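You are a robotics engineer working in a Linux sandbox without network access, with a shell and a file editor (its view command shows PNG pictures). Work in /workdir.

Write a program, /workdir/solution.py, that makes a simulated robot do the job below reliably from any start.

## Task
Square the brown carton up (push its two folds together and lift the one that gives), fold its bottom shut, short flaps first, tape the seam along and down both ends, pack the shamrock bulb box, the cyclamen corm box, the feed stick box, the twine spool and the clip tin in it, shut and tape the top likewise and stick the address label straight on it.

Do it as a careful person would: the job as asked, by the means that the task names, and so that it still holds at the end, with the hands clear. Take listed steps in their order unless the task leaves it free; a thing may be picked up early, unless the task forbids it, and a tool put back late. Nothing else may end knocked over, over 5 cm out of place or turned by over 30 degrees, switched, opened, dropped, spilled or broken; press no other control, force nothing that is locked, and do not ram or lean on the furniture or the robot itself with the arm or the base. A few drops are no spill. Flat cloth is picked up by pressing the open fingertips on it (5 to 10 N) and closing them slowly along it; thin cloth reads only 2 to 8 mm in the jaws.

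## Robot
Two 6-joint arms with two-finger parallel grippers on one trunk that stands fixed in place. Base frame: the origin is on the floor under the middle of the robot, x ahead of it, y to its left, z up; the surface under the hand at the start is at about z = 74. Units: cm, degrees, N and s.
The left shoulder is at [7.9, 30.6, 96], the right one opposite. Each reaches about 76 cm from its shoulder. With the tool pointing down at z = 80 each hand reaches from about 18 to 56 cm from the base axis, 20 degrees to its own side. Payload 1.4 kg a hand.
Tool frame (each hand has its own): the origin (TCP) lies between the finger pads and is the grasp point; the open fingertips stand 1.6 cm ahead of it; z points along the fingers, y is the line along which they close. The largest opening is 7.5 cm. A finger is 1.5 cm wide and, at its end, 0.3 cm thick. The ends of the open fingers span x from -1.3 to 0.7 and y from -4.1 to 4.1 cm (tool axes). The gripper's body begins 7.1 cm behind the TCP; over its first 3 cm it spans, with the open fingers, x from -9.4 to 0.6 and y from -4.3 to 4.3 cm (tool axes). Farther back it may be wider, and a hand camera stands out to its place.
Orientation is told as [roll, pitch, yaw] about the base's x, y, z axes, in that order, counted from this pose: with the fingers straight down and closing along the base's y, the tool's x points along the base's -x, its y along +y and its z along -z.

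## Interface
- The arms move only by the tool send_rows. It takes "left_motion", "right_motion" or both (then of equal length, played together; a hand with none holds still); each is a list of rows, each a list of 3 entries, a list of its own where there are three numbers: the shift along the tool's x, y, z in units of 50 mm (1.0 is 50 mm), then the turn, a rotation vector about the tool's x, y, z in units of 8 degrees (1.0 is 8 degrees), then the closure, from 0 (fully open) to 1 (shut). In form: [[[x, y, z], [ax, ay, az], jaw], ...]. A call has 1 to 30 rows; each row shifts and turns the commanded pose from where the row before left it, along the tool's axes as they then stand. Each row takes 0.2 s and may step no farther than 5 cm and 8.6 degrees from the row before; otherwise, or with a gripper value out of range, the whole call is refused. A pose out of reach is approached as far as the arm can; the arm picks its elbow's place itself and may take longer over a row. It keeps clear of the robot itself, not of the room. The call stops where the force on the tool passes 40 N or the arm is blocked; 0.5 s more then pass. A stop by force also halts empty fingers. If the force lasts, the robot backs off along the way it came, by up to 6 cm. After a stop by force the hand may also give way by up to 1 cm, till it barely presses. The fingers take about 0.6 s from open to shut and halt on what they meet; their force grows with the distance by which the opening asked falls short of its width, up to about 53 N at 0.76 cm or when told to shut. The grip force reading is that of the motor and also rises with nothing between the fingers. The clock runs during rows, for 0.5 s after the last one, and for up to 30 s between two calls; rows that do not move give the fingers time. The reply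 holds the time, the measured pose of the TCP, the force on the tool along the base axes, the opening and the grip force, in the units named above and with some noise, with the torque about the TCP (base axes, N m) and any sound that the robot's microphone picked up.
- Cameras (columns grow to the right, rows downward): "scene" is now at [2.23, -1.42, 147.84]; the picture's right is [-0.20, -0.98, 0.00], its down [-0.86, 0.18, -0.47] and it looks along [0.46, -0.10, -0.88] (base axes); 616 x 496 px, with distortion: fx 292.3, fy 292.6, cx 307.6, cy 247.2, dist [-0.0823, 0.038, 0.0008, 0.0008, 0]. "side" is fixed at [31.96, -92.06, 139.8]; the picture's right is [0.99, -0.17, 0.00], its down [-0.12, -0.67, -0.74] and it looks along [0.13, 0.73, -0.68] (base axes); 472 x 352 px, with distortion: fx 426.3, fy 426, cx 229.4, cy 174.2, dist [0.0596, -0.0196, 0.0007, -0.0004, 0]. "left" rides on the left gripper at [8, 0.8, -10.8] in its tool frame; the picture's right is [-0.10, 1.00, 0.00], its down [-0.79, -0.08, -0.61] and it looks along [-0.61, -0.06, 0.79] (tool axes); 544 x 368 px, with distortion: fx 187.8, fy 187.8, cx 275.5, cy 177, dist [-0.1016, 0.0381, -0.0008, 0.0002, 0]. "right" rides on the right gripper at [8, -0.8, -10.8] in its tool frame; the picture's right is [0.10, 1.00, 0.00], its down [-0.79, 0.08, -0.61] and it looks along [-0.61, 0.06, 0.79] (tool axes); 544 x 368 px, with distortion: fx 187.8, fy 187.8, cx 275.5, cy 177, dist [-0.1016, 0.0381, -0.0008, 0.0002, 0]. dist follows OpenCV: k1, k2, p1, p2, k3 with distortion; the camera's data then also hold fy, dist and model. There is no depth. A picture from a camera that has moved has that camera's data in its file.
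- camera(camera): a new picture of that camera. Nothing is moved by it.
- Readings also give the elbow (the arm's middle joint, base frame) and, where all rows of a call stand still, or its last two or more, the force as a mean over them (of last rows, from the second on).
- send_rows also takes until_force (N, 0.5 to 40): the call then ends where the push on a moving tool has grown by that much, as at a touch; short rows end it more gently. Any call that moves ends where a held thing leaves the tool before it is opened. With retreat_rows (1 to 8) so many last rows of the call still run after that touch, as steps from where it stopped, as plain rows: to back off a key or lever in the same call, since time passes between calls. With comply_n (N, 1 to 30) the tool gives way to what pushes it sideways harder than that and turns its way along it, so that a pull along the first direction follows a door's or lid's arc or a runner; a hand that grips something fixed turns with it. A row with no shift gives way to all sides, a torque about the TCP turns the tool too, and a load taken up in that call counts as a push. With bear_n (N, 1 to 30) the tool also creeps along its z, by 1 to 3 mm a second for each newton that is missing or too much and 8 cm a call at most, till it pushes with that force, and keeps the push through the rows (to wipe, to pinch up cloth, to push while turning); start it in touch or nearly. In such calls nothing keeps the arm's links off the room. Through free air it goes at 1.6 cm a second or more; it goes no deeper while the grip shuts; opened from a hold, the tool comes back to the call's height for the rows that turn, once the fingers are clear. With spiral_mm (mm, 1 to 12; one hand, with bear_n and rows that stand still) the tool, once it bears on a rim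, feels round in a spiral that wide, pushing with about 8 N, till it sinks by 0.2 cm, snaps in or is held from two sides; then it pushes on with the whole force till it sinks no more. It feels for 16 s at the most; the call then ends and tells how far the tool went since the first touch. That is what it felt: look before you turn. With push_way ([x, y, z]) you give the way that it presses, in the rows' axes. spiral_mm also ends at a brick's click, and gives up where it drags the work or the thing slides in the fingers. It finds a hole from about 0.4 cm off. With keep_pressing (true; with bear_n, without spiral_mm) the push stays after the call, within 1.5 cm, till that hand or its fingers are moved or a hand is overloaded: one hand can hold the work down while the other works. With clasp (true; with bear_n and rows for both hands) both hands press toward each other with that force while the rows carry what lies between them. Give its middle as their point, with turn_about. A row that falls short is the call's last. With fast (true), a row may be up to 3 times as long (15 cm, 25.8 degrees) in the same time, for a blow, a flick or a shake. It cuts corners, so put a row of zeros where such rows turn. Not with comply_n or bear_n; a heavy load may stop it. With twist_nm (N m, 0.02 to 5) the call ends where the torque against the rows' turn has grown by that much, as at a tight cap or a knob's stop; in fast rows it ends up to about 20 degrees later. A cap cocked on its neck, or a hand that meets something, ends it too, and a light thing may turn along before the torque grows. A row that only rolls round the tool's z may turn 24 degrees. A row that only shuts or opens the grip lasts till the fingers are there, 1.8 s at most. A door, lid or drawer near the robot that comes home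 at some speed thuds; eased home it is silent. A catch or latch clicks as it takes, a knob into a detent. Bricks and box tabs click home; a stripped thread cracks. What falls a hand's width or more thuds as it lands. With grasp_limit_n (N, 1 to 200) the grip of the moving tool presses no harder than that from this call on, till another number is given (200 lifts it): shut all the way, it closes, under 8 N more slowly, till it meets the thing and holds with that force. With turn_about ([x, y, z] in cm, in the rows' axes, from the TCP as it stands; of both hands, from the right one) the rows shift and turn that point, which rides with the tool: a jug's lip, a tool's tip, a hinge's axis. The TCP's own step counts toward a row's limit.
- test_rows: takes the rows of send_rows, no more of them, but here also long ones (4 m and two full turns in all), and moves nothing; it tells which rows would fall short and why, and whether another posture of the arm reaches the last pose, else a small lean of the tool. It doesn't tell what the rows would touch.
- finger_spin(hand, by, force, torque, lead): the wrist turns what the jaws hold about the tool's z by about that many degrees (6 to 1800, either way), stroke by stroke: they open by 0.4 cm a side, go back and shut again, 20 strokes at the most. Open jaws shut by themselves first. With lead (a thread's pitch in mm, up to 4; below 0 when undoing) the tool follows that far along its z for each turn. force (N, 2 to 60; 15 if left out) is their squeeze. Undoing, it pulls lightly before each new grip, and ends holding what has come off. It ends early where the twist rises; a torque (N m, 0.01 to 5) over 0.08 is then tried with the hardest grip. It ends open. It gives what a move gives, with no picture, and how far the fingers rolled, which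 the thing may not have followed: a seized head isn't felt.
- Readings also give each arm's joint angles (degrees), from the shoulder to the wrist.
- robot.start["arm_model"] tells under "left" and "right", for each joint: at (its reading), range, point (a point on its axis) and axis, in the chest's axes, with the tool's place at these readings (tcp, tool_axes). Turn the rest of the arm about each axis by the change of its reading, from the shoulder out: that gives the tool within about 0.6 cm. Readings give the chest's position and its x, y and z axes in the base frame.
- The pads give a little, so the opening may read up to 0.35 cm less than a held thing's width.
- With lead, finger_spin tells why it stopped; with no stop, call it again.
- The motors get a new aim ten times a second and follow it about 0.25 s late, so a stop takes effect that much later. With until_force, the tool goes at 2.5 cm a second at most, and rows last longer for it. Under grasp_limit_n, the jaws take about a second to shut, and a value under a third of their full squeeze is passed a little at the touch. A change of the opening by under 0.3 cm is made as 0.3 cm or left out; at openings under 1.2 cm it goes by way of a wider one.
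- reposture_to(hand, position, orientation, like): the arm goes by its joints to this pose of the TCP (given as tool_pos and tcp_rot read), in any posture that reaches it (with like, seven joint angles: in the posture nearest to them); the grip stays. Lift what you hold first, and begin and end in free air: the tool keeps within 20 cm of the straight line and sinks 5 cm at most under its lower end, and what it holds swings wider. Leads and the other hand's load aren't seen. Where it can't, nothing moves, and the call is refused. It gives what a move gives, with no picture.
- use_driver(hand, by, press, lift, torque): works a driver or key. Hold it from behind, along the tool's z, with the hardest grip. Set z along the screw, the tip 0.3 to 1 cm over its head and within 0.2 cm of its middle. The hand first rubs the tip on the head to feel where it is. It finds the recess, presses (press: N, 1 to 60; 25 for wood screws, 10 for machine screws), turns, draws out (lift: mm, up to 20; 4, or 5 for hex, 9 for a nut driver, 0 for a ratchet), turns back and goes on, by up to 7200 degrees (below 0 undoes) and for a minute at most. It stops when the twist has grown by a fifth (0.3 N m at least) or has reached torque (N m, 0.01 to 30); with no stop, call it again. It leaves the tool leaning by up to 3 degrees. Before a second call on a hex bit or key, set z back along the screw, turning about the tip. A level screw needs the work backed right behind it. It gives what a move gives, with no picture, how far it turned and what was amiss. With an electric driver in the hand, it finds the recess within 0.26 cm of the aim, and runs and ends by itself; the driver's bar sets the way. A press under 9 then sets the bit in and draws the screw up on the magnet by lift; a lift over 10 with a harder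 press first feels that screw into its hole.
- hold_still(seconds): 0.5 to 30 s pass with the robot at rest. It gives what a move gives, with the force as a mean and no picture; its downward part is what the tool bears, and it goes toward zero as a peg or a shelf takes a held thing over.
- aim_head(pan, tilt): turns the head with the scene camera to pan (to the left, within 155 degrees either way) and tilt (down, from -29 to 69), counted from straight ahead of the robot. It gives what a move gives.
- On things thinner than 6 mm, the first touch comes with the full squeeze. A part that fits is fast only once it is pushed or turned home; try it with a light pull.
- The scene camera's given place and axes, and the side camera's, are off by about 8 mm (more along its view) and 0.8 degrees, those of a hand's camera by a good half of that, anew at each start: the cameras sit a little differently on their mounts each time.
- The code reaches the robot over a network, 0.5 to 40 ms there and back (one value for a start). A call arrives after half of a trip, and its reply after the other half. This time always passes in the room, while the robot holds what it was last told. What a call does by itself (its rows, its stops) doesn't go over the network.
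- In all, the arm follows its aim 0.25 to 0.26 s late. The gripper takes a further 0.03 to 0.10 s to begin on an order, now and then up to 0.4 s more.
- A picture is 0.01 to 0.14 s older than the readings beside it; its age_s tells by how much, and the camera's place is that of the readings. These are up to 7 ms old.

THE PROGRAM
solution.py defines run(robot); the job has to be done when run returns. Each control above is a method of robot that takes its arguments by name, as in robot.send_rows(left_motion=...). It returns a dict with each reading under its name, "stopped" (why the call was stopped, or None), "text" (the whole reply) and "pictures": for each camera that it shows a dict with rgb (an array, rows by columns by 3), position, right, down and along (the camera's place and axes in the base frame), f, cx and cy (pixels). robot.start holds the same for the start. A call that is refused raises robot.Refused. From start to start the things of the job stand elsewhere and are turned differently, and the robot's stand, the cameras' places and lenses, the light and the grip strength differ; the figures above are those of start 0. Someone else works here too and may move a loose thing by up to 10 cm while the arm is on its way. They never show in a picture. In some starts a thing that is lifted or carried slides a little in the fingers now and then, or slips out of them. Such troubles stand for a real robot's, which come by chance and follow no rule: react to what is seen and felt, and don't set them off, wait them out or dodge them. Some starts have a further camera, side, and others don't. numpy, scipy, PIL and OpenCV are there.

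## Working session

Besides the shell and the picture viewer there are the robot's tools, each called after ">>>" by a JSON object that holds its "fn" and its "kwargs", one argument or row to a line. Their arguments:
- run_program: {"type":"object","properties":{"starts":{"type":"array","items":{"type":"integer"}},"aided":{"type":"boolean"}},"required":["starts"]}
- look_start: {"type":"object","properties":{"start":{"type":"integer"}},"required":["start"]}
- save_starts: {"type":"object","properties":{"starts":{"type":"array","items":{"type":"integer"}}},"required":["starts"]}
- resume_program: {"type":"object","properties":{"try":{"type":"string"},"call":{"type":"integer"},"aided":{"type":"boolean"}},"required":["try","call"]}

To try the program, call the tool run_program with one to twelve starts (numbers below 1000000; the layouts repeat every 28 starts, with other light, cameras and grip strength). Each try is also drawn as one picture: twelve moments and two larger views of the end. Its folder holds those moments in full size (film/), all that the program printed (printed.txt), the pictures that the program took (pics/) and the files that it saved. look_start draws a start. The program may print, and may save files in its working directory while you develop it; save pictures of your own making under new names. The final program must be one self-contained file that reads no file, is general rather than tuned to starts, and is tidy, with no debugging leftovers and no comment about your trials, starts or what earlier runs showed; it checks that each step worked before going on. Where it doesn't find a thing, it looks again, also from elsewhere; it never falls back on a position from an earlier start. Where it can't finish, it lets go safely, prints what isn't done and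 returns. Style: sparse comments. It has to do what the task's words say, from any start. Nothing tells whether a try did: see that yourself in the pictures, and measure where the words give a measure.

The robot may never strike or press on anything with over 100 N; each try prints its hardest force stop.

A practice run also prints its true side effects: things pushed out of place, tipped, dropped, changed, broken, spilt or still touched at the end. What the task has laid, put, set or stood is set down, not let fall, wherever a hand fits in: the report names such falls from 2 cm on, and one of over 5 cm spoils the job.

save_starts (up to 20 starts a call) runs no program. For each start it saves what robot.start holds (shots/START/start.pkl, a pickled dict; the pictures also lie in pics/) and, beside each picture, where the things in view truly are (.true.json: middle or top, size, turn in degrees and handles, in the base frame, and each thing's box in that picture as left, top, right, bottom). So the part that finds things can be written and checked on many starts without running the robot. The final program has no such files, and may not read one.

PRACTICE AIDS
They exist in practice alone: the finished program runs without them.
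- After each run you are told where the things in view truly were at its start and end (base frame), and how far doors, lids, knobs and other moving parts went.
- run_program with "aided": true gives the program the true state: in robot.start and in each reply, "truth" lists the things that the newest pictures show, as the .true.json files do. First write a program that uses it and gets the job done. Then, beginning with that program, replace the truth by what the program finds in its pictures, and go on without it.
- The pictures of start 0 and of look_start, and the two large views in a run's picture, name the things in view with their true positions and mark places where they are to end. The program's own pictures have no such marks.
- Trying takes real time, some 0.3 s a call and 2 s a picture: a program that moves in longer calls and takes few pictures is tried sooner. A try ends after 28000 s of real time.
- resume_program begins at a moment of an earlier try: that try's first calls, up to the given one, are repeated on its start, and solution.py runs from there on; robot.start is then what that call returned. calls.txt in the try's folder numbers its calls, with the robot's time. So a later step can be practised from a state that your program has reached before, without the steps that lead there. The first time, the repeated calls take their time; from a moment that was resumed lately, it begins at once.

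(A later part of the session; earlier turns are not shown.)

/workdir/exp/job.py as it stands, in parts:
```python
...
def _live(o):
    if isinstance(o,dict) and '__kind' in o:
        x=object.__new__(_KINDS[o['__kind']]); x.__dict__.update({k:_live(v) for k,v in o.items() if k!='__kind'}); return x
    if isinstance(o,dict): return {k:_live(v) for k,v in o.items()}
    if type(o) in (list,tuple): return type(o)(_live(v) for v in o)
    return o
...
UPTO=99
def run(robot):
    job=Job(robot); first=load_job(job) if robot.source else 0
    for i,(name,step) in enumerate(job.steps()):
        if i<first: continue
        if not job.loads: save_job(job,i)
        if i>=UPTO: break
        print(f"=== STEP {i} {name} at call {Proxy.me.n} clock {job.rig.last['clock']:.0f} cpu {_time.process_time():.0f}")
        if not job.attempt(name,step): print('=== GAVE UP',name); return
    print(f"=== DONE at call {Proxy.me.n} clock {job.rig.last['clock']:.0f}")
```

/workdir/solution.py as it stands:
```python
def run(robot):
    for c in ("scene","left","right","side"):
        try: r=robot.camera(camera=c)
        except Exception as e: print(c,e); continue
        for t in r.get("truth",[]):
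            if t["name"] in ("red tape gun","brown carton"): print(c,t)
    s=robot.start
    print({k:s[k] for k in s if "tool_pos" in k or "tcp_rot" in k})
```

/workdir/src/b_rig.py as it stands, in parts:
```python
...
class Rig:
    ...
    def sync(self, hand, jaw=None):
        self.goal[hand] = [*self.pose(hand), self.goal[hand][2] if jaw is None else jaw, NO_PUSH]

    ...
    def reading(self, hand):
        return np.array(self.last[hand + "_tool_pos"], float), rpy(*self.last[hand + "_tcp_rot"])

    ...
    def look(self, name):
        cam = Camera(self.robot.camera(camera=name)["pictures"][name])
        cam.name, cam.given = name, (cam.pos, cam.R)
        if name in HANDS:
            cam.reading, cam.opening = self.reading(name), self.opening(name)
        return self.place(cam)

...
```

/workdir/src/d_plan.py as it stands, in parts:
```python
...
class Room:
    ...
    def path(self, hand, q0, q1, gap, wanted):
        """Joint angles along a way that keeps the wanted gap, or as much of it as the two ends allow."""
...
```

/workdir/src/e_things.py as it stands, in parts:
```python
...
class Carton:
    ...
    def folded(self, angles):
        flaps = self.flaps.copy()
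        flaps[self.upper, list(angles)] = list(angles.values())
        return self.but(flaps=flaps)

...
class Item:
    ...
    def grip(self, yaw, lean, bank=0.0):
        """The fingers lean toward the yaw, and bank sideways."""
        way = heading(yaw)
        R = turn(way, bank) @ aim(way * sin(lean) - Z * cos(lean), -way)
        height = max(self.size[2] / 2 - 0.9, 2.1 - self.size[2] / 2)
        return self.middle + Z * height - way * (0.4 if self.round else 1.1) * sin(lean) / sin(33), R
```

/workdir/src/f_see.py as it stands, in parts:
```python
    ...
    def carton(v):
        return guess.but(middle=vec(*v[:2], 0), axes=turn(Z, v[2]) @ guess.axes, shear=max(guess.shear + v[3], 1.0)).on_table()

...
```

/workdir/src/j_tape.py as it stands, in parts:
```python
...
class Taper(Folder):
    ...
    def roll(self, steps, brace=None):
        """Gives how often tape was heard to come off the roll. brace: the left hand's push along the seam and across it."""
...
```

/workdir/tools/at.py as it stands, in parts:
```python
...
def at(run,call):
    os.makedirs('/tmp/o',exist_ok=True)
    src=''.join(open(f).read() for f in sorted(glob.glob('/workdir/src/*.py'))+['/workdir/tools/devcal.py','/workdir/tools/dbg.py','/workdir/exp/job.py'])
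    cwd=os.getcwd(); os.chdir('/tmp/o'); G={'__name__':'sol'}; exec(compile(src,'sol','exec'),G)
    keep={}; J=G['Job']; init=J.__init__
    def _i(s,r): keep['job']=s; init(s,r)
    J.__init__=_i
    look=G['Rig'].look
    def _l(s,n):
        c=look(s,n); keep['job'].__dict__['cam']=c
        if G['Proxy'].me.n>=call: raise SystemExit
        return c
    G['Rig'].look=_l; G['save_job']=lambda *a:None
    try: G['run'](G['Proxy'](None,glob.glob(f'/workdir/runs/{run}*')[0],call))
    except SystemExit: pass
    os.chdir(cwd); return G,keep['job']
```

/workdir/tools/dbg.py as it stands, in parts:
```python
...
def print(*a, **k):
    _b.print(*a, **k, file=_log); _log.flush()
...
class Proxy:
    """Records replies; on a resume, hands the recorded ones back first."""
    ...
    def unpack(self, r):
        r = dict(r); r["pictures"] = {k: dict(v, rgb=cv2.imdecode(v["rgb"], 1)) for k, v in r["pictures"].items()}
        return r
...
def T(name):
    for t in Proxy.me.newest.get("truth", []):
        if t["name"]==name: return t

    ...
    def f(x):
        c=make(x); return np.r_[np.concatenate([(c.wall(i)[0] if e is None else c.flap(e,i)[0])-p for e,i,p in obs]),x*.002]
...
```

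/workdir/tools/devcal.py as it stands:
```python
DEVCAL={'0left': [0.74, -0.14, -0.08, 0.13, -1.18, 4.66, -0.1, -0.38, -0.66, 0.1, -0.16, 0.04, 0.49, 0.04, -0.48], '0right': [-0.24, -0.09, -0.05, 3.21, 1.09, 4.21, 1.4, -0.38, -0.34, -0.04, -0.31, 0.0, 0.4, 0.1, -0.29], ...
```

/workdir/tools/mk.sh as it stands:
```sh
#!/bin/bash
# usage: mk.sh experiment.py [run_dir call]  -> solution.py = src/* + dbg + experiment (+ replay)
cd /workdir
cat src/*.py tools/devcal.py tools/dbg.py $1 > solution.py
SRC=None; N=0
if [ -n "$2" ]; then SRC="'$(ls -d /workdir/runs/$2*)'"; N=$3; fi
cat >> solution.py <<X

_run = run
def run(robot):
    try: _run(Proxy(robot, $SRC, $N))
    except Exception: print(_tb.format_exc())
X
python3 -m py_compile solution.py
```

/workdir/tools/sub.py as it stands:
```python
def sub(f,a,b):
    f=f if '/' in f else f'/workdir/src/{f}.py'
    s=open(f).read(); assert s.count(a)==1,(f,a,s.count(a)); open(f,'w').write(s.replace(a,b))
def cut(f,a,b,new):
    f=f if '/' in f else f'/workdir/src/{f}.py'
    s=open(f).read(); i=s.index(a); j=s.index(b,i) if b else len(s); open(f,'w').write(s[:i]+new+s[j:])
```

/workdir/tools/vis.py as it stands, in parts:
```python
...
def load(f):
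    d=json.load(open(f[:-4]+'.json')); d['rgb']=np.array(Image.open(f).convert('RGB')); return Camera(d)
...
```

View /workdir/v/a.png

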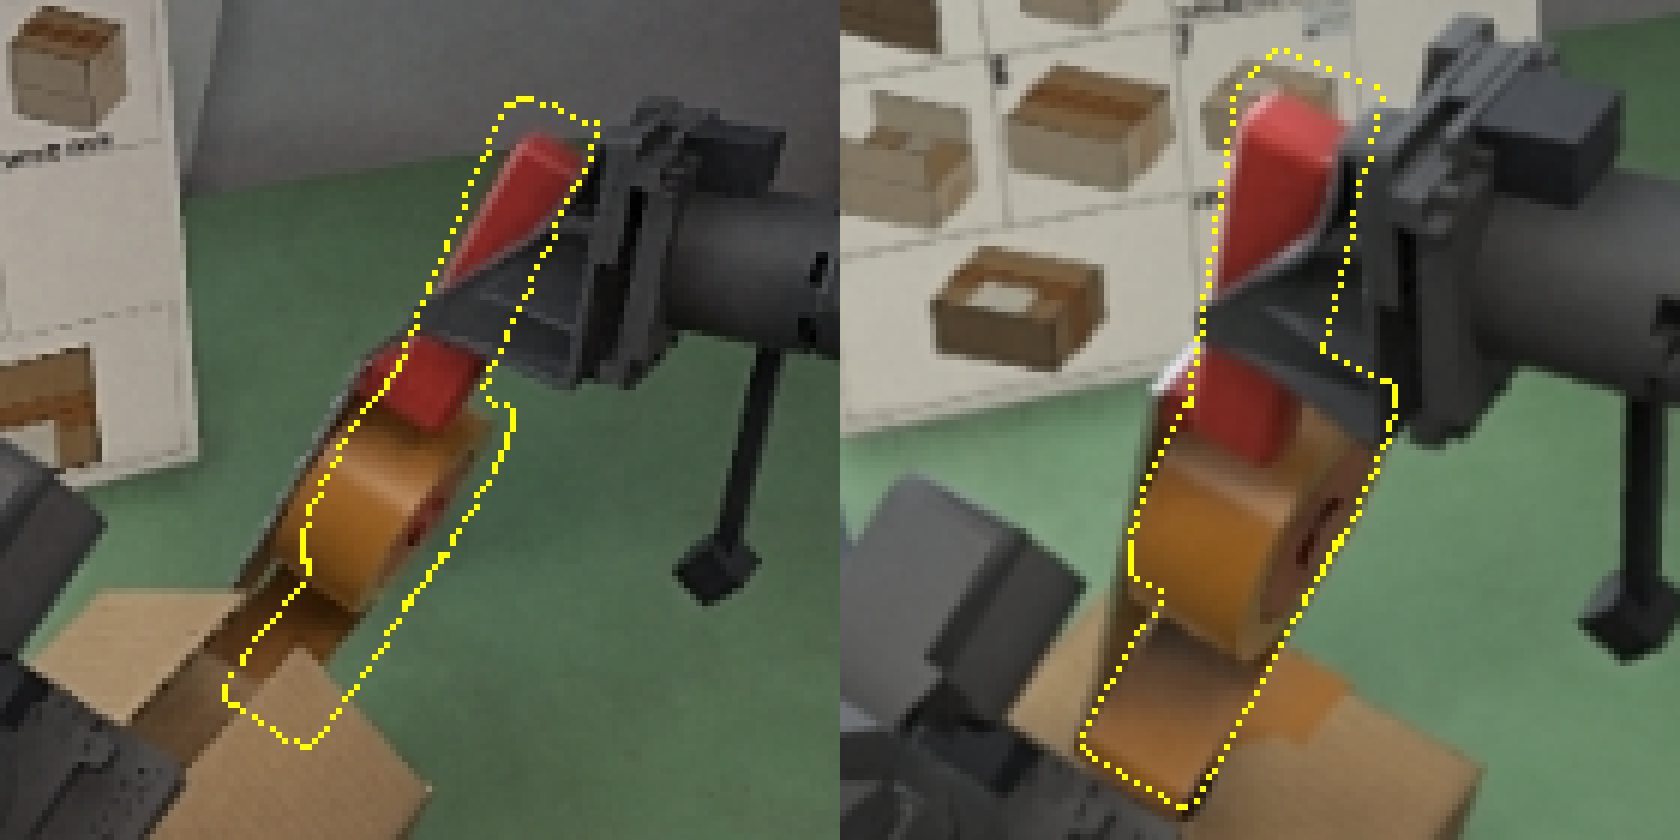

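```bash
cd /workdir; python3 - <<'E'
import sys; sys.path.insert(0,'tools')
from sub import *
s=open('exp/job.py').read()
open('exp/hover.py','w').write(s[:s.index('UPTO=')]+'''
def run(robot):
    job=Job(robot); px=Proxy.me
    d=_live(_pk.load(open(sorted(__import__('glob').glob(px.source+'/state*.pkl'),key=lambda f:int(f.split('state')[-1][:-4]))[-3],'rb'))); print(d['step'])
    vars(job).update(d['job']); vars(job.rig).update(d['rig']); vars(job.room).update(d['room'])
    rig=job.rig; px.n=px.upto; rig.last=px.unpack(px.old[px.upto][2]); px.newest=rig.last
    for h in HANDS: rig.cmd[h]=rig.reading(h); rig.sync(h)
    rig.goal['right'][2]=1; rig.goal['left'][2]=0
    job.carton=job.carton.at(vec(38.8,-18.7),-52).folded({i:90 for i in range(4)}); job.grip=WORK_GRIP; grip=job.grip
    rig.arms["right"].weight = (-Z * GUN_WEIGHT, (vec(1, -0.5, 0) - grip[0]) @ grip[1])
    job.roll([(4,6,0,0,0),(20,6,12,0,0),(20,-4,12,0,0)])
    for s,z in ((20,-4),(22,-2),(19,2)):
        job.roll([(s,z,12,0,0)]); rig.look('scene'); print(T('red tape gun'))
''')
E
sed -n '/class Proxy/,/^def T/p' tools/dbg.py | head -60; tools/mk.sh exp/hover.py 104_start13 563
```

```text
class Proxy:
    """Records replies; on a resume, hands the recorded ones back first."""
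    def __init__(self, robot, source=None, upto=0):
        self.robot, self.n, self.old, self.upto = robot, 0, [], upto
        self.out = open("rec.pkl", "wb"); self.source=source
        if source:
            with open(source + "/rec.pkl", "rb") as f:
                for _ in range(upto + 1): self.old.append(_pk.load(f))
            self.Refused = robot.Refused if robot else Exception
            self.start = self.unpack(self.old[0][2]); _pk.dump(self.old[0], self.out)
        else:
            self.Refused = robot.Refused
            self.start = robot.start; _pk.dump(("start", {}, self.pack(robot.start)), self.out)
        Proxy.me = self; self.newest = self.start
    def pack(self, r):
        r = dict(r); r["pictures"] = {k: dict(v, rgb=cv2.imencode(".png", np.ascontiguousarray(v["rgb"]))[1]) for k, v in r.get("pictures", {}).items()}
        return r
    def unpack(self, r):
        r = dict(r); r["pictures"] = {k: dict(v, rgb=cv2.imdecode(v["rgb"], 1)) for k, v in r["pictures"].items()}
        return r
    def __getattr__(self, name):
        def call(**k):
            if self.n < self.upto:
                self.n += 1
                rec = self.old[self.n]
                if rec[0] != name: raise RuntimeError(f"replay differs at {self.n}: {rec[0]} vs {name}")
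                for key in k:
                    if key.endswith("motion"):
                        a, b = ([r[0] + r[1] + [r[2]] for r in d.get(key, [])] for d in (k, rec[1]))
                        if np.shape(a) != np.shape(b) or np.abs(np.sum(a, 0) - np.sum(b, 0)).max() > 0.03: print("!! replay rows differ at", self.n)
                _pk.dump(rec, self.out)
                if self.n == self.upto: print("======== live from", self.n)
                self.newest = self.unpack(rec[2]); return self.newest
            if self.robot is None: raise SystemExit("end of record")
            r = getattr(self.robot, name)(**k)
            self.n += 1
            _pk.dump((name, k, self.pack(r)), self.out); self.out.flush()
            self.newest = r
            return r
        return call

def devcal(rig,start):
    for h in HANDS: rig.arms[h].errors=np.array(DEVCAL[f"{start}{h}"]); rig.sync(h)
def T(name):
```

>>> {"fn": "resume_program", "kwargs": {
  "try": "104_start13",
  "call": 563,
  "aided": true
}}

```text
start 13: the program ran to its end; ended at 1416 s after 8 calls; force stops 0; side effects: parcel back top is still touched; parcel front top is still touched; sp gun is still touched; picture: runs/107_start13/film.png
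truly, at the start (base frame, cm): shamrock bulb box middle [43.9, -8.2, 76.0], turned -149.0 degrees; brown carton inside top [50.2, -27.6, 82.8], turned -100.0 degrees; cyclamen corm box middle [67.8, 10.3, 76.0], turned -106.0 degrees; feed stick box middle [56.5, 16.1, 75.2], turned -157.0 degrees; twine spool middle [38.8, 0.6, 75.9], turned 63.0 degrees; clip tin middle [47.2, 6.9, 75.5], turned 53.0 degrees; address label middle [59.0, -6.0, 81.5], turned -90.0 degrees; spider plantlet middle [49.9, 53.3, 79.8], turned 90.0 degrees; brown carton left bottom flap middle [46.4, -23.4, 74.9], turned to 0.0 degrees (shut 90.0, open 0.0); brown carton front bottom flap middle [45.4, -26.8, 74.2], turned to 0.0 degrees (shut 90.0, open 0.0); spider plantlet middle [56.9, 53.3, 79.8], turned 90.0 degrees; blue vial middle [51.5, 64.0, 78.1], turned 90.0 degrees; brown carton left wall middle [55.2, -24.9, 74.9], turned to 2.0 degrees (shut 90.0, open 0.0); brown carton back bottom flap middle [42.4, -43.5, 75.2], turned to 0.0 degrees (shut 90.0, open 0.0); cuttings block middle [60.5, 53.5, 76.1], turned -90.0 degrees; purple cutting middle [64.0, 53.8, 79.8], turned 90.0 degrees
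truly, at the end (base frame, cm): brown carton middle [46.6, -13.2, 79.2], turned -53.0 degrees; address label middle [59.0, -6.0, 81.5], turned -90.0 degrees; brown carton left top flap middle [34.9, -12.1, 83.9], turned to 90.0 degrees (shut 90.0, open 0.0); brown carton left wall middle [32.3, -8.7, 79.2], turned to 89.8 degrees (shut 90.0, open 0.0); red tape gun middle [54.1, -39.2, 93.7], turned 145.0 degrees; brown carton front top flap middle [43.1, -15.8, 84.3], turned to 90.3 degrees (shut 90.0, open 0.0); brown carton back top flap middle [36.2, -21.1, 84.3], turned to 90.0 degrees (shut 90.0, open 0.0); brown carton back wall middle [32.8, -23.7, 79.2], turned to 90.2 degrees (shut 90.0, open 0.0); brown carton right top flap middle [44.4, -24.7, 83.9], turned to 90.0 degrees (shut 90.0, open 0.0); brown carton right wall middle [47.0, -28.1, 79.2], turned to 89.8 degrees (shut 90.0, open 0.0); label feeder middle [61.6, -6.0, 77.7], turned -90.0 degrees; leaflet middle [84.4, -35.0, 87.3], turned -90.0 degrees
truly, parts that move: brown carton left bottom flap turns from 90 (shut) to 0 (open) degrees: 0 at the start, 0 to 0 on the way, 0 at the end; brown carton front bottom flap turns from 90 (shut) to 0 (open) degrees: 0 at the start, 0 to 0 on the way, 0 at the end; brown carton left wall turns from 90 (shut) to 0 (open) degrees: 2 at the start, 2 to 89.8 on the way, 89.8 at the end; brown carton back bottom flap turns from 90 (shut) to 0 (open) degrees: 0 at the start, 0 to 0 on the way, 0 at the end; brown carton left top flap turns from 90 (shut) to 0 (open) degrees: 90 at the start, 90 to 90 on the way, 90 at the end; brown carton front top flap turns from 90 (shut) to 0 (open) degrees: 90.3 at the start, 90.3 to 90.3 on the way, 90.3 at the end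; brown carton back top flap turns from 90 (shut) to 0 (open) degrees: 90 at the start, 90 to 90 on the way, 90 at the end; brown carton back wall turns from 90 (shut) to 0 (open) degrees: 90.2 at the start, 90.2 to 90.2 on the way, 90.2 at the end
```

```bash
cd /workdir && wc -l src/*.py && ls runs | tail -5 && ls runs/107_start13 runs/107_start13/pics | tail -30 && cat exp/hover.py && cat /tmp/t2.py
```

```text
   144 src/a_kin.py
   242 src/b_rig.py
    46 src/c_shape.py
   149 src/d_plan.py
   118 src/e_things.py
   379 src/f_see.py
   162 src/g_eyes.py
   263 src/h_square.py
   126 src/i_fold.py
   170 src/j_tape.py
   213 src/k_pack.py
    87 src/l_label.py
   209 src/m_job.py
  2308 total
104_start8
104_start9
105_start8
106_start13
107_start13
runs/107_start13:
calls.txt
film
film.png
log.txt
pics
printed.txt
rec.pkl
solution.py

runs/107_start13/pics:
627_scene.json
627_scene.png
629_scene.json
629_scene.png
631_scene.json
631_scene.png

import sys as _sys
_KINDS={c.__name__:c for c in (Box,Carton,Item,Arm)}
def _plain(o):
    if type(o).__name__ in _KINDS: return {'__kind':type(o).__name__,**{k:_plain(v) for k,v in vars(o).items()}}
    if isinstance(o,dict): return {k:_plain(v) for k,v in o.items()}
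    if type(o) in (list,tuple): return type(o)(_plain(v) for v in o)
    return o
def _live(o):
    if isinstance(o,dict) and '__kind' in o:
        x=object.__new__(_KINDS[o['__kind']]); x.__dict__.update({k:_live(v) for k,v in o.items() if k!='__kind'}); return x
    if isinstance(o,dict): return {k:_live(v) for k,v in o.items()}
    if type(o) in (list,tuple): return type(o)(_live(v) for v in o)
    return o
def save_job(job,step):
    d=dict(v=2,step=step,job={k:v for k,v in vars(job).items() if k not in('rig','room')},rig={k:v for k,v in vars(job.rig).items() if k not in('robot','last')},room={k:v for k,v in vars(job.room).items() if k!='rig'})
    _pk.dump(_plain(d),open(f'state{Proxy.me.n}.pkl','wb'))
def load_job(job):
    import os,shutil,glob
    px=Proxy.me
    have=[int(os.path.basename(f)[5:-4]) for f in glob.glob(px.source+'/state*.pkl')]
    for k in have:
        if k<px.upto: shutil.copy(f'{px.source}/state{k}.pkl','.')
    have=[k for k in have if k<=px.upto]
    if not have: return 0
    n=max(have); d=_live(_pk.load(open(f'{px.source}/state{n}.pkl','rb')))
    for rec in px.old[1:n+1]:
        _pk.dump(rec,px.out)
        if rec[0]!='camera': job.rig.last=px.unpack(rec[2])
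    px.n=n; px.newest=px.unpack(px.old[n][2])
    if n==px.upto: print("======== live from",n)
    vars(job).update({k:v for k,v in d["job"].items() if k!="cam"}); vars(job.rig).update(d['rig']); vars(job.room).update(d['room'])
    return d['step'] if 'v' in d else [0,1,2,3,3,4,5,6,7,7,8,9,10][d['step']]
def _where():
    f=_sys._getframe(2); names=[]
    while f and len(names)<3:
        n=f.f_code.co_name
        if n not in('follow','must','move','travel','<dictcomp>','<listcomp>','<genexpr>','run','roll','_w') and not n.startswith('_'): names.append(n)
        f=f.f_back
    return '<'.join(names[:2])
def _spy(cls,name,after):
    old=getattr(cls,name)
    def _w(self,*a,**k):
        r=old(self,*a,**k); after(self,r,*a,**k); return r
    setattr(cls,name,_w)
def _played(rig,r,tracks,options):
    t=f"#{Proxy.me.n} {rig.last['clock']:.0f}s {_where()}"
    for h in tracks:
        p,R=rig.pose(h)
        t+=f" | {h[0]} p{p.round(1)} e{(p-tracks[h][-1][0]).round(1)} a{np.linalg.norm(rotvec(R@tracks[h][-1][1].T)):.0f} F{rig.force(h).round(0)} o{rig.opening(h)}"
    print(t)
_spy(Rig,'play',_played)
_track=track; _fits=[]
def track(*a):
    r=_track(*a); _fits.append(f'{r[1]:.2f}/{r[2]:.2f}'); return r
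def _carton(job,r,*a,**k):
    print(f"#{Proxy.me.n} SEE {_where()} carton {r.middle.round(1)} way {bearing(r.axes[:,0]):.1f} shear {r.shear:.0f} fits {' '.join(_fits)}"); _fits.clear()
    if any('carton' in t['name'] for t in Proxy.me.newest.get('truth',[])): true_carton(r)
_spy(Eyes,'see_carton',_carton)
def _tt(name):
    t=T(name); return '' if not t else f" TRUE {t.get('centre',t.get('top'))} y{t.get('yaw')} t{t.get('tilt')}"
def _item(job,r,name,cam,*a):
    i=job.items.get(name); print(f"#{Proxy.me.n} SEE {name} by {cam.name}: "+(f"{i.middle.round(1)} y{i.yaw:.0f}" if r else 'NOT FOUND')+_tt(name))
_spy(Eyes,'see_item',_item)
_spy(Eyes,'see_gun',lambda job,r,cam,*a: print(f"#{Proxy.me.n} SEE gun by {cam.name}: {job.gun.round(1) if r else 'NOT FOUND'}"+_tt('red tape gun')))
_spy(Eyes,'see_feeder',lambda job,r,cam,*a: print(f"#{Proxy.me.n} SEE feeder by {cam.name}: {job.feeder.round(1) if r else 'NOT FOUND'}"+_tt('address label')))
_fl=find_label
def find_label(cam,pinch,way,*a):
    r=_fl(cam,pinch,way,*a); print(f"#{Proxy.me.n} SEE label expected {pinch.round(1)} {way:.1f}: "+(f"{r[0].round(1)} {r[1]:.1f}" if r else 'NOT FOUND')+_tt('address label')); return r
_get=Proxy.__getattr__
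def _loud(self,name):
    call=_get(self,name)
    def _c(**k):
        r=call(**k)
        if name!='camera':
            e=extra(r)
            if e or r.get('stopped'): print(f"     >> #{self.n}",r.get('stopped') or '',e[:300])
        return r
    return _c
Proxy.__getattr__=_loud

def run(robot):
    job=Job(robot); px=Proxy.me
    d=_live(_pk.load(open(sorted(__import__('glob').glob(px.source+'/state*.pkl'),key=lambda f:int(f.split('state')[-1][:-4]))[-3],'rb'))); print(d['step'])
    vars(job).update(d['job']); vars(job.rig).update(d['rig']); vars(job.room).update(d['room'])
    rig=job.rig; px.n=px.upto; rig.last=px.unpack(px.old[px.upto][2]); px.newest=rig.last
    for h in HANDS: rig.cmd[h]=rig.reading(h); rig.sync(h)
    rig.goal['right'][2]=1; rig.goal['left'][2]=0
    job.carton=job.carton.at(vec(38.8,-18.7),-52).folded({i:90 for i in range(4)}); job.grip=WORK_GRIP; grip=job.grip
    rig.arms["right"].weight = (-Z * GUN_WEIGHT, (vec(1, -0.5, 0) - grip[0]) @ grip[1])
    job.roll([(4,6,0,0,0),(20,6,12,0,0),(20,-4,12,0,0)])
    for s,z in ((20,-4),(22,-2),(19,2)):
        job.roll([(s,z,12,0,0)]); rig.look('scene'); print(T('red tape gun'))
exec(open('/workdir/tools/vis.py').read())
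ims=[]
def test(J,cam,reading,truth,carton):
    p,R=J.rig.arms['right'].true_pose(*reading); axes=R@WORK_GRIP[1].T; middle=p-axes@WORK_GRIP[0]
    import time; t=time.time(); r=find_roller(cam,middle,axes); ex,ey,top=carton.frame()
    F=np.column_stack([ex,ey,Z])
    print('model',(middle+axes@ROLLER-top)@F,'seen',None if r is None else (r-top)@F,time.time()-t)
    if truth: 
        c=vec(*truth['centre']); h=vec(*truth['handles'][0]); print('true centre',(c-top)@F,'model',(middle-top)@F,'handle',(h-top)@F)
    im=draw(cam,gun_solids(middle,axes)); 
    if r is not None:
        u,v=cam.project(r).astype(int); im[v,u]=(255,0,255)
    ims.append(crop(cam,im,middle,70))
J,rs=job_at('104_start17',10); rig,cams=placed('104_start17'); cam=[c for c in cams if c.n==482][0]
J.carton=J.carton.at(vec(39.3,-26.1),-55.4)
test(J,cam,pose_of(rs[481],'right'),cam.truth.get('red tape gun'),J.carton); print(fit_truth(cam.truth,J.carton).middle)
J,rs=job_at('104_start13',10); cam=load('runs/106_start13/pics/623_scene.png'); cam.name,cam.given='scene',(cam.pos,cam.R); J.rig.place(cam)
test(J,cam,pose_of(rs[563],'right'),{'centre':[45.4,-23.7,100.0],'handles':[[43.8,-22.4,109.3]]},J.carton.at(vec(38.8,-18.7),-52))
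save(ims,2,6)
```

```bash
cd /workdir && cat src/j_tape.py
```

```text
GUN_WEIGHT = 4.2
GUN_POINTS = np.array([(3.9 + 5.25 * cos(a), 1 + 5.25 * sin(a), z) for z in (-2.9, 2.9) for a in range(0, 360, 30)]
                      + [p for z in (-2.9, 2.9) for p in ((15.3, -5, z), (14.15, -6.2, z), (13.2, -2.4, z), (-15.3, -1.65, z / 2))])
WORK_GRIP = (vec(-6.4, -1.65, -0.3), turn(Y, -15) @ rpy(0, 0, 180))
GRIPS = [(vec(-6.4, -1.65, z), rpy(0, -lean, 0)) for z, lean in ((0.1, 45), (-0.1, 30), (-0.3, 15))] + [WORK_GRIP]


def gripping(gun, grip):
    return gun[0] + gun[1] @ grip[0], gun[1] @ grip[1]


def swung(place, angle):
    """The lying gun's place after a turn about the point where it is gripped."""
    at = WORK_GRIP[0]
    return place + vec(*(turn(Z, place[2]) @ (at - turn(Z, angle) @ at))[:2], angle)


def gun_at(roller, way, tilt):
    """The gun upright on its roller, rolling along a level way; a negative tilt leans the handle ahead."""
    axes = aim(cross(Z, way), way * sin(tilt) - Z * cos(tilt))
    return roller - axes @ ROLLER, axes


class Taper(Folder):
    def take_gun(self, grip, skew=0):
        """Fingers that meet the handle askew turn it. Gives False where the gun has gone elsewhere."""
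        rig, before = self.rig, self.gun
        p, R = gripping(lying_gun(swung(before, skew)), grip)
        self.go("right", p + Z * 8 - R[:, 2] * 2, R, 0 if skew else 0.25)
        self.look_again("right", "tape gun", self.see_gun, before)
        p, R = gripping(lying_gun(swung(self.gun, skew)), grip)
        if np.linalg.norm(rig.goal["right"][0] - p - Z * 8 + R[:, 2] * 2) > 2.5 or abs(wrap(self.gun[2] - before[2])) > 15:
            return False
        self.must({"right": [(p + Z * 5 - R[:, 2], R), (p,)]}, step=1.5)
        self.must({"right": [(p, R, 1)]}, grasp_limit_n=FULL_GRIP)
        if not 1.6 < rig.opening("right") < 3:
            raise Failed("the tape gun was not gripped")
        self.room.forget("gun")
        self.take_up("right", "tape gun", (GUN_POINTS - grip[0]) @ grip[1], partial(self.lay_gun, swung(self.gun, skew)))
        self.grip, self.home = grip, self.gun if self.home is None else self.home
        rig.arms["right"].weight = (-Z * GUN_WEIGHT, (vec(1, -0.5, 0) - grip[0]) @ grip[1])
        self.must({"right": [(p,), (p + Z * 5,)]}, step=1)
        return True

    def lay_gun(self, place):
        rig = self.rig
        p, R = gripping(lying_gun(place), self.grip)
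        self.go("right", p + Z * 4, R)
        self.must({"right": [(p,)]}, step=1)
        self.unload("right")
        self.gun = place
        self.room.boxes.update(gun_boxes(place))
        self.must({"right": [(p,), ()]})
        self.must({"right": [(p, R, 0.25)]})
        self.must({"right": [(p + Z * 8 - R[:, 2] * 2,)]}, step=2)
        self.see_gun(rig.look("right"), place, 4)

    def grip_merit(self, grip, place):
        """Positive where the right hand is clear at the gun and not too stretched to lift it."""
        arm, gaps = self.rig.arms["right"], self.room.checker("right", 5.6, ("table", "gun"), self.carton.panels(), ())
        p, R = gripping(lying_gun(place), grip)
        joints = [arm.joints(p + Z * up, R) for up in (0, 7)]
        return min(2, (joints[0][2] - 45) / 5, *((arm.reach(p + Z * up, R) - 5) / 5 for up in (0, 7)), *(gaps(q)[1].min() for q in joints))

    def move_gun(self, *places):
        """To the first of these places that can be reached well, by way of the parking place where no grip serves both ends."""
        for _ in range(5):
            if any(np.linalg.norm((self.gun - place)[:2]) < 2.2 and abs(wrap(self.gun[2] - place[2])) < 8 for place in places):
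                return
            options = []
            for rank, grip in enumerate(GRIPS):
                takes = [(min(self.grip_merit(grip, swung(self.gun, skew)), 1.2 - abs(skew) / 40), skew) for skew in (0, -20, 20, -35, 35)]
                for number, to in enumerate((*places, self.parking)):
                    loss = 0.1 * rank + (0.2 * number if number < len(places) else 1.5)
                    options.append((min(max(takes)[0], self.grip_merit(grip, to)) - loss, grip, max(takes)[1], to))
            _, grip, skew, to = max(options, key=lambda option: option[0])
            self.rest("left")
            if self.take_gun(grip, skew):
                self.lay_gun(to)
        raise Failed("the tape gun did not come to its place")

    def parking_place(self, zones):
        """A place beside the work where the right hand can take the gun both ways."""
        arm, table, options = self.rig.arms["right"], self.room.boxes["table"], []
        for x, y, yaw in product(range(33, 52, 2), range(-68, -40, 2), range(-130, -99, 6)):
            place = vec(*(vec(x, y, 0) - turn(Z, yaw) @ WORK_GRIP[0])[:2], yaw)
            middle, axes = gun = lying_gun(place)
            points = GUN_POINTS @ axes.T + middle
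            clear = min(zone.distance(points).min() for zone in zones)
            inside = -max(table.distance(vec(*(middle + axes @ vec(*foot, 0))[:2], TABLE - 4)) for foot in ((3.9, 4), (3.9, -2), (8, 0)))
            if clear > 4 and inside > 1:
                poses = [gripping(gun, grip) for grip in (GRIPS[0], WORK_GRIP)]
                spare = min(arm.reach(p + Z * up, R) for p, R in poses for up in (0, 7))
                stretch = max(np.hypot(*(vec(x, y, 0) - shoulder("right"))[:2]) - 50, 0)
                options.append((min(spare, 16) + min(clear, 14) + 2 * min(inside, 4) - stretch, *place))
        if not options:
            raise Failed("no place was found to lay the tape gun")
        return np.array(max(options)[1:])

    def gun_path(self, steps):
        """steps: the roller's place along the seam and above it, the gun's tilt, and the push along the seam and up."""
        ex, _, top = self.carton.frame()
        point = (ROLLER - self.grip[0]) @ self.grip[1]
        return [(*gripping(gun_at(top + ex * s + Z * z, -ex, tilt), self.grip), 1, (ex * along + Z * up, point)) for s, z, tilt, along, up in steps]

    def roller(self):
        """Its place along the seam and above it."""
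        p, R = self.rig.pose("right")
        ex, _, top = self.carton.frame()
        at = p + R @ self.grip[1].T @ (ROLLER - self.grip[0]) - top
        return at @ ex, at[2]

    def hold_aside(self, gun_path):
        """Pins the carton by its far flap, clear of the gun's way."""
        ex, ey, top = self.carton.frame()
        tip = top - ex * 8.5 + ey * 6.5
        choices = [R for a in (-30, -50) for R in spun(turn(Z, a) @ ex * sin(52) - Z * cos(52), -Z, (-55, 0, 55))]
        p, R = self.room.stroke("left", [tip], choices, [self.carton.panels()], stiff=(0.6, 0.6, 0.3), wanted=3, other=gun_path)[0]
        self.approach("left", (p, R, 1), Z * 4, 2)
        self.must({"left": [(p,), (p, R, 1, (-Z * 6, TIP))]}, step=0.8)
        if abs(self.rig.pose("left")[0][2] - p[2]) > 1.5:
            raise Failed("the flaps did not stay shut")
        self.must({"left": [(p, R, 1, (ex - ey * 1.5 - Z * PIN, TIP))]}, step=0.8)

    def roll(self, steps, brace=None):
        """Gives how often tape was heard to come off the roll. brace: the left hand's push along the seam and across it."""
        paths = {"right": self.gun_path(steps)}
        if brace is not None:
            ex, ey, _ = self.carton.frame()
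            paths["left"] = [(None, None, None, (ex * brace[0] + ey * brace[1] - Z * PIN, TIP))]
        self.rig.heard = ""
        self.must(paths, step=0.6, spin=3)
        return self.rig.heard.count("rip")

    def unpin(self):
        self.must({"left": [(None, None, None, NO_PUSH), (self.rig.goal["left"][0] + Z * 4 - self.carton.frame()[0] * 1.5,)]}, step=1)

    def tape(self):
        """Rolls the gun up the right wall, along the seam and down the left wall, where it cuts."""
        self.go("right", *self.gun_path([(17, -5, 12, 0, 0)])[0][:2], wanted=2)
        for push in (6, 8, 10):
            self.roll([(13.6, -5, 12, 0, 0)], (3.5, 0))
            if self.roll([(13.5, -5, 12, -push, 0), (13.5, -1.5, 12, -push, 2)], (push + 1.5, 0)):
                break
            self.roll([(15, -1.5, 12, 0, 0), (15, -5, 12, 0, 0)], (3.5, 0))
        else:
            raise Failed("the tape did not take on the wall")
        self.roll([(13.5, 0, 12, -3, 2)], (5.5, 0))
        for height in (2.7, 3.8, 5):
            self.roll([(13.5, height, 10, 0, 1), (10, height, 6, 0, 0)], (3.5, 0))
            if self.roller()[0] < 12:
                break
        if not self.roll([(10, 1.3, 6, 0, 0), (10, 1.3, 6, 0, -6), (2, 1.3, 0, -1, -6)]) or self.roller()[0] > 5:
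            raise Failed("the tape did not take on the seam")
        self.unpin()
        along = [(-6, 1.3, -15, 0, -6), (-10.5, 1.3, -35, 0, -6), (-12.2, 1.3, -45, 0, -4)]
        down = [(-13.5, -1.8, -55, 0, 0), (-13.5, -1.8, -55, 6, 0), (-13.5, -6.2, -55, 6, -1)]
        self.hold_aside(self.gun_path(along[:2] + [(-14.8, 0.5, -54, 0, 0)] + down[2:]))
        self.roll(along)
        for more in (0, 1.2, 2.4):
            self.roll([(-13.5 - more, 1.6, -50, -1, 0), (-14.8 - more, 0.5, -54, -1, 0), (-14.8 - more, -1.8, -55, 0, 0)])
            if self.roller()[1] < 0:
                break
        self.roll(down[:1])
        self.roll(down[1:], (-2, -1.5))
        self.roll([(-13.5, -6.2, -42, 5, 0), (-14, -6.2, -28, 4, 0)], (-1.5, -1.5))
        self.roll([(-14.2, -6.2, -28, 0, 0), (-18, -5, -28, 0, 0), (-19, 4, -28, 0, 0)], (1, -1.5))
        self.unpin()
```

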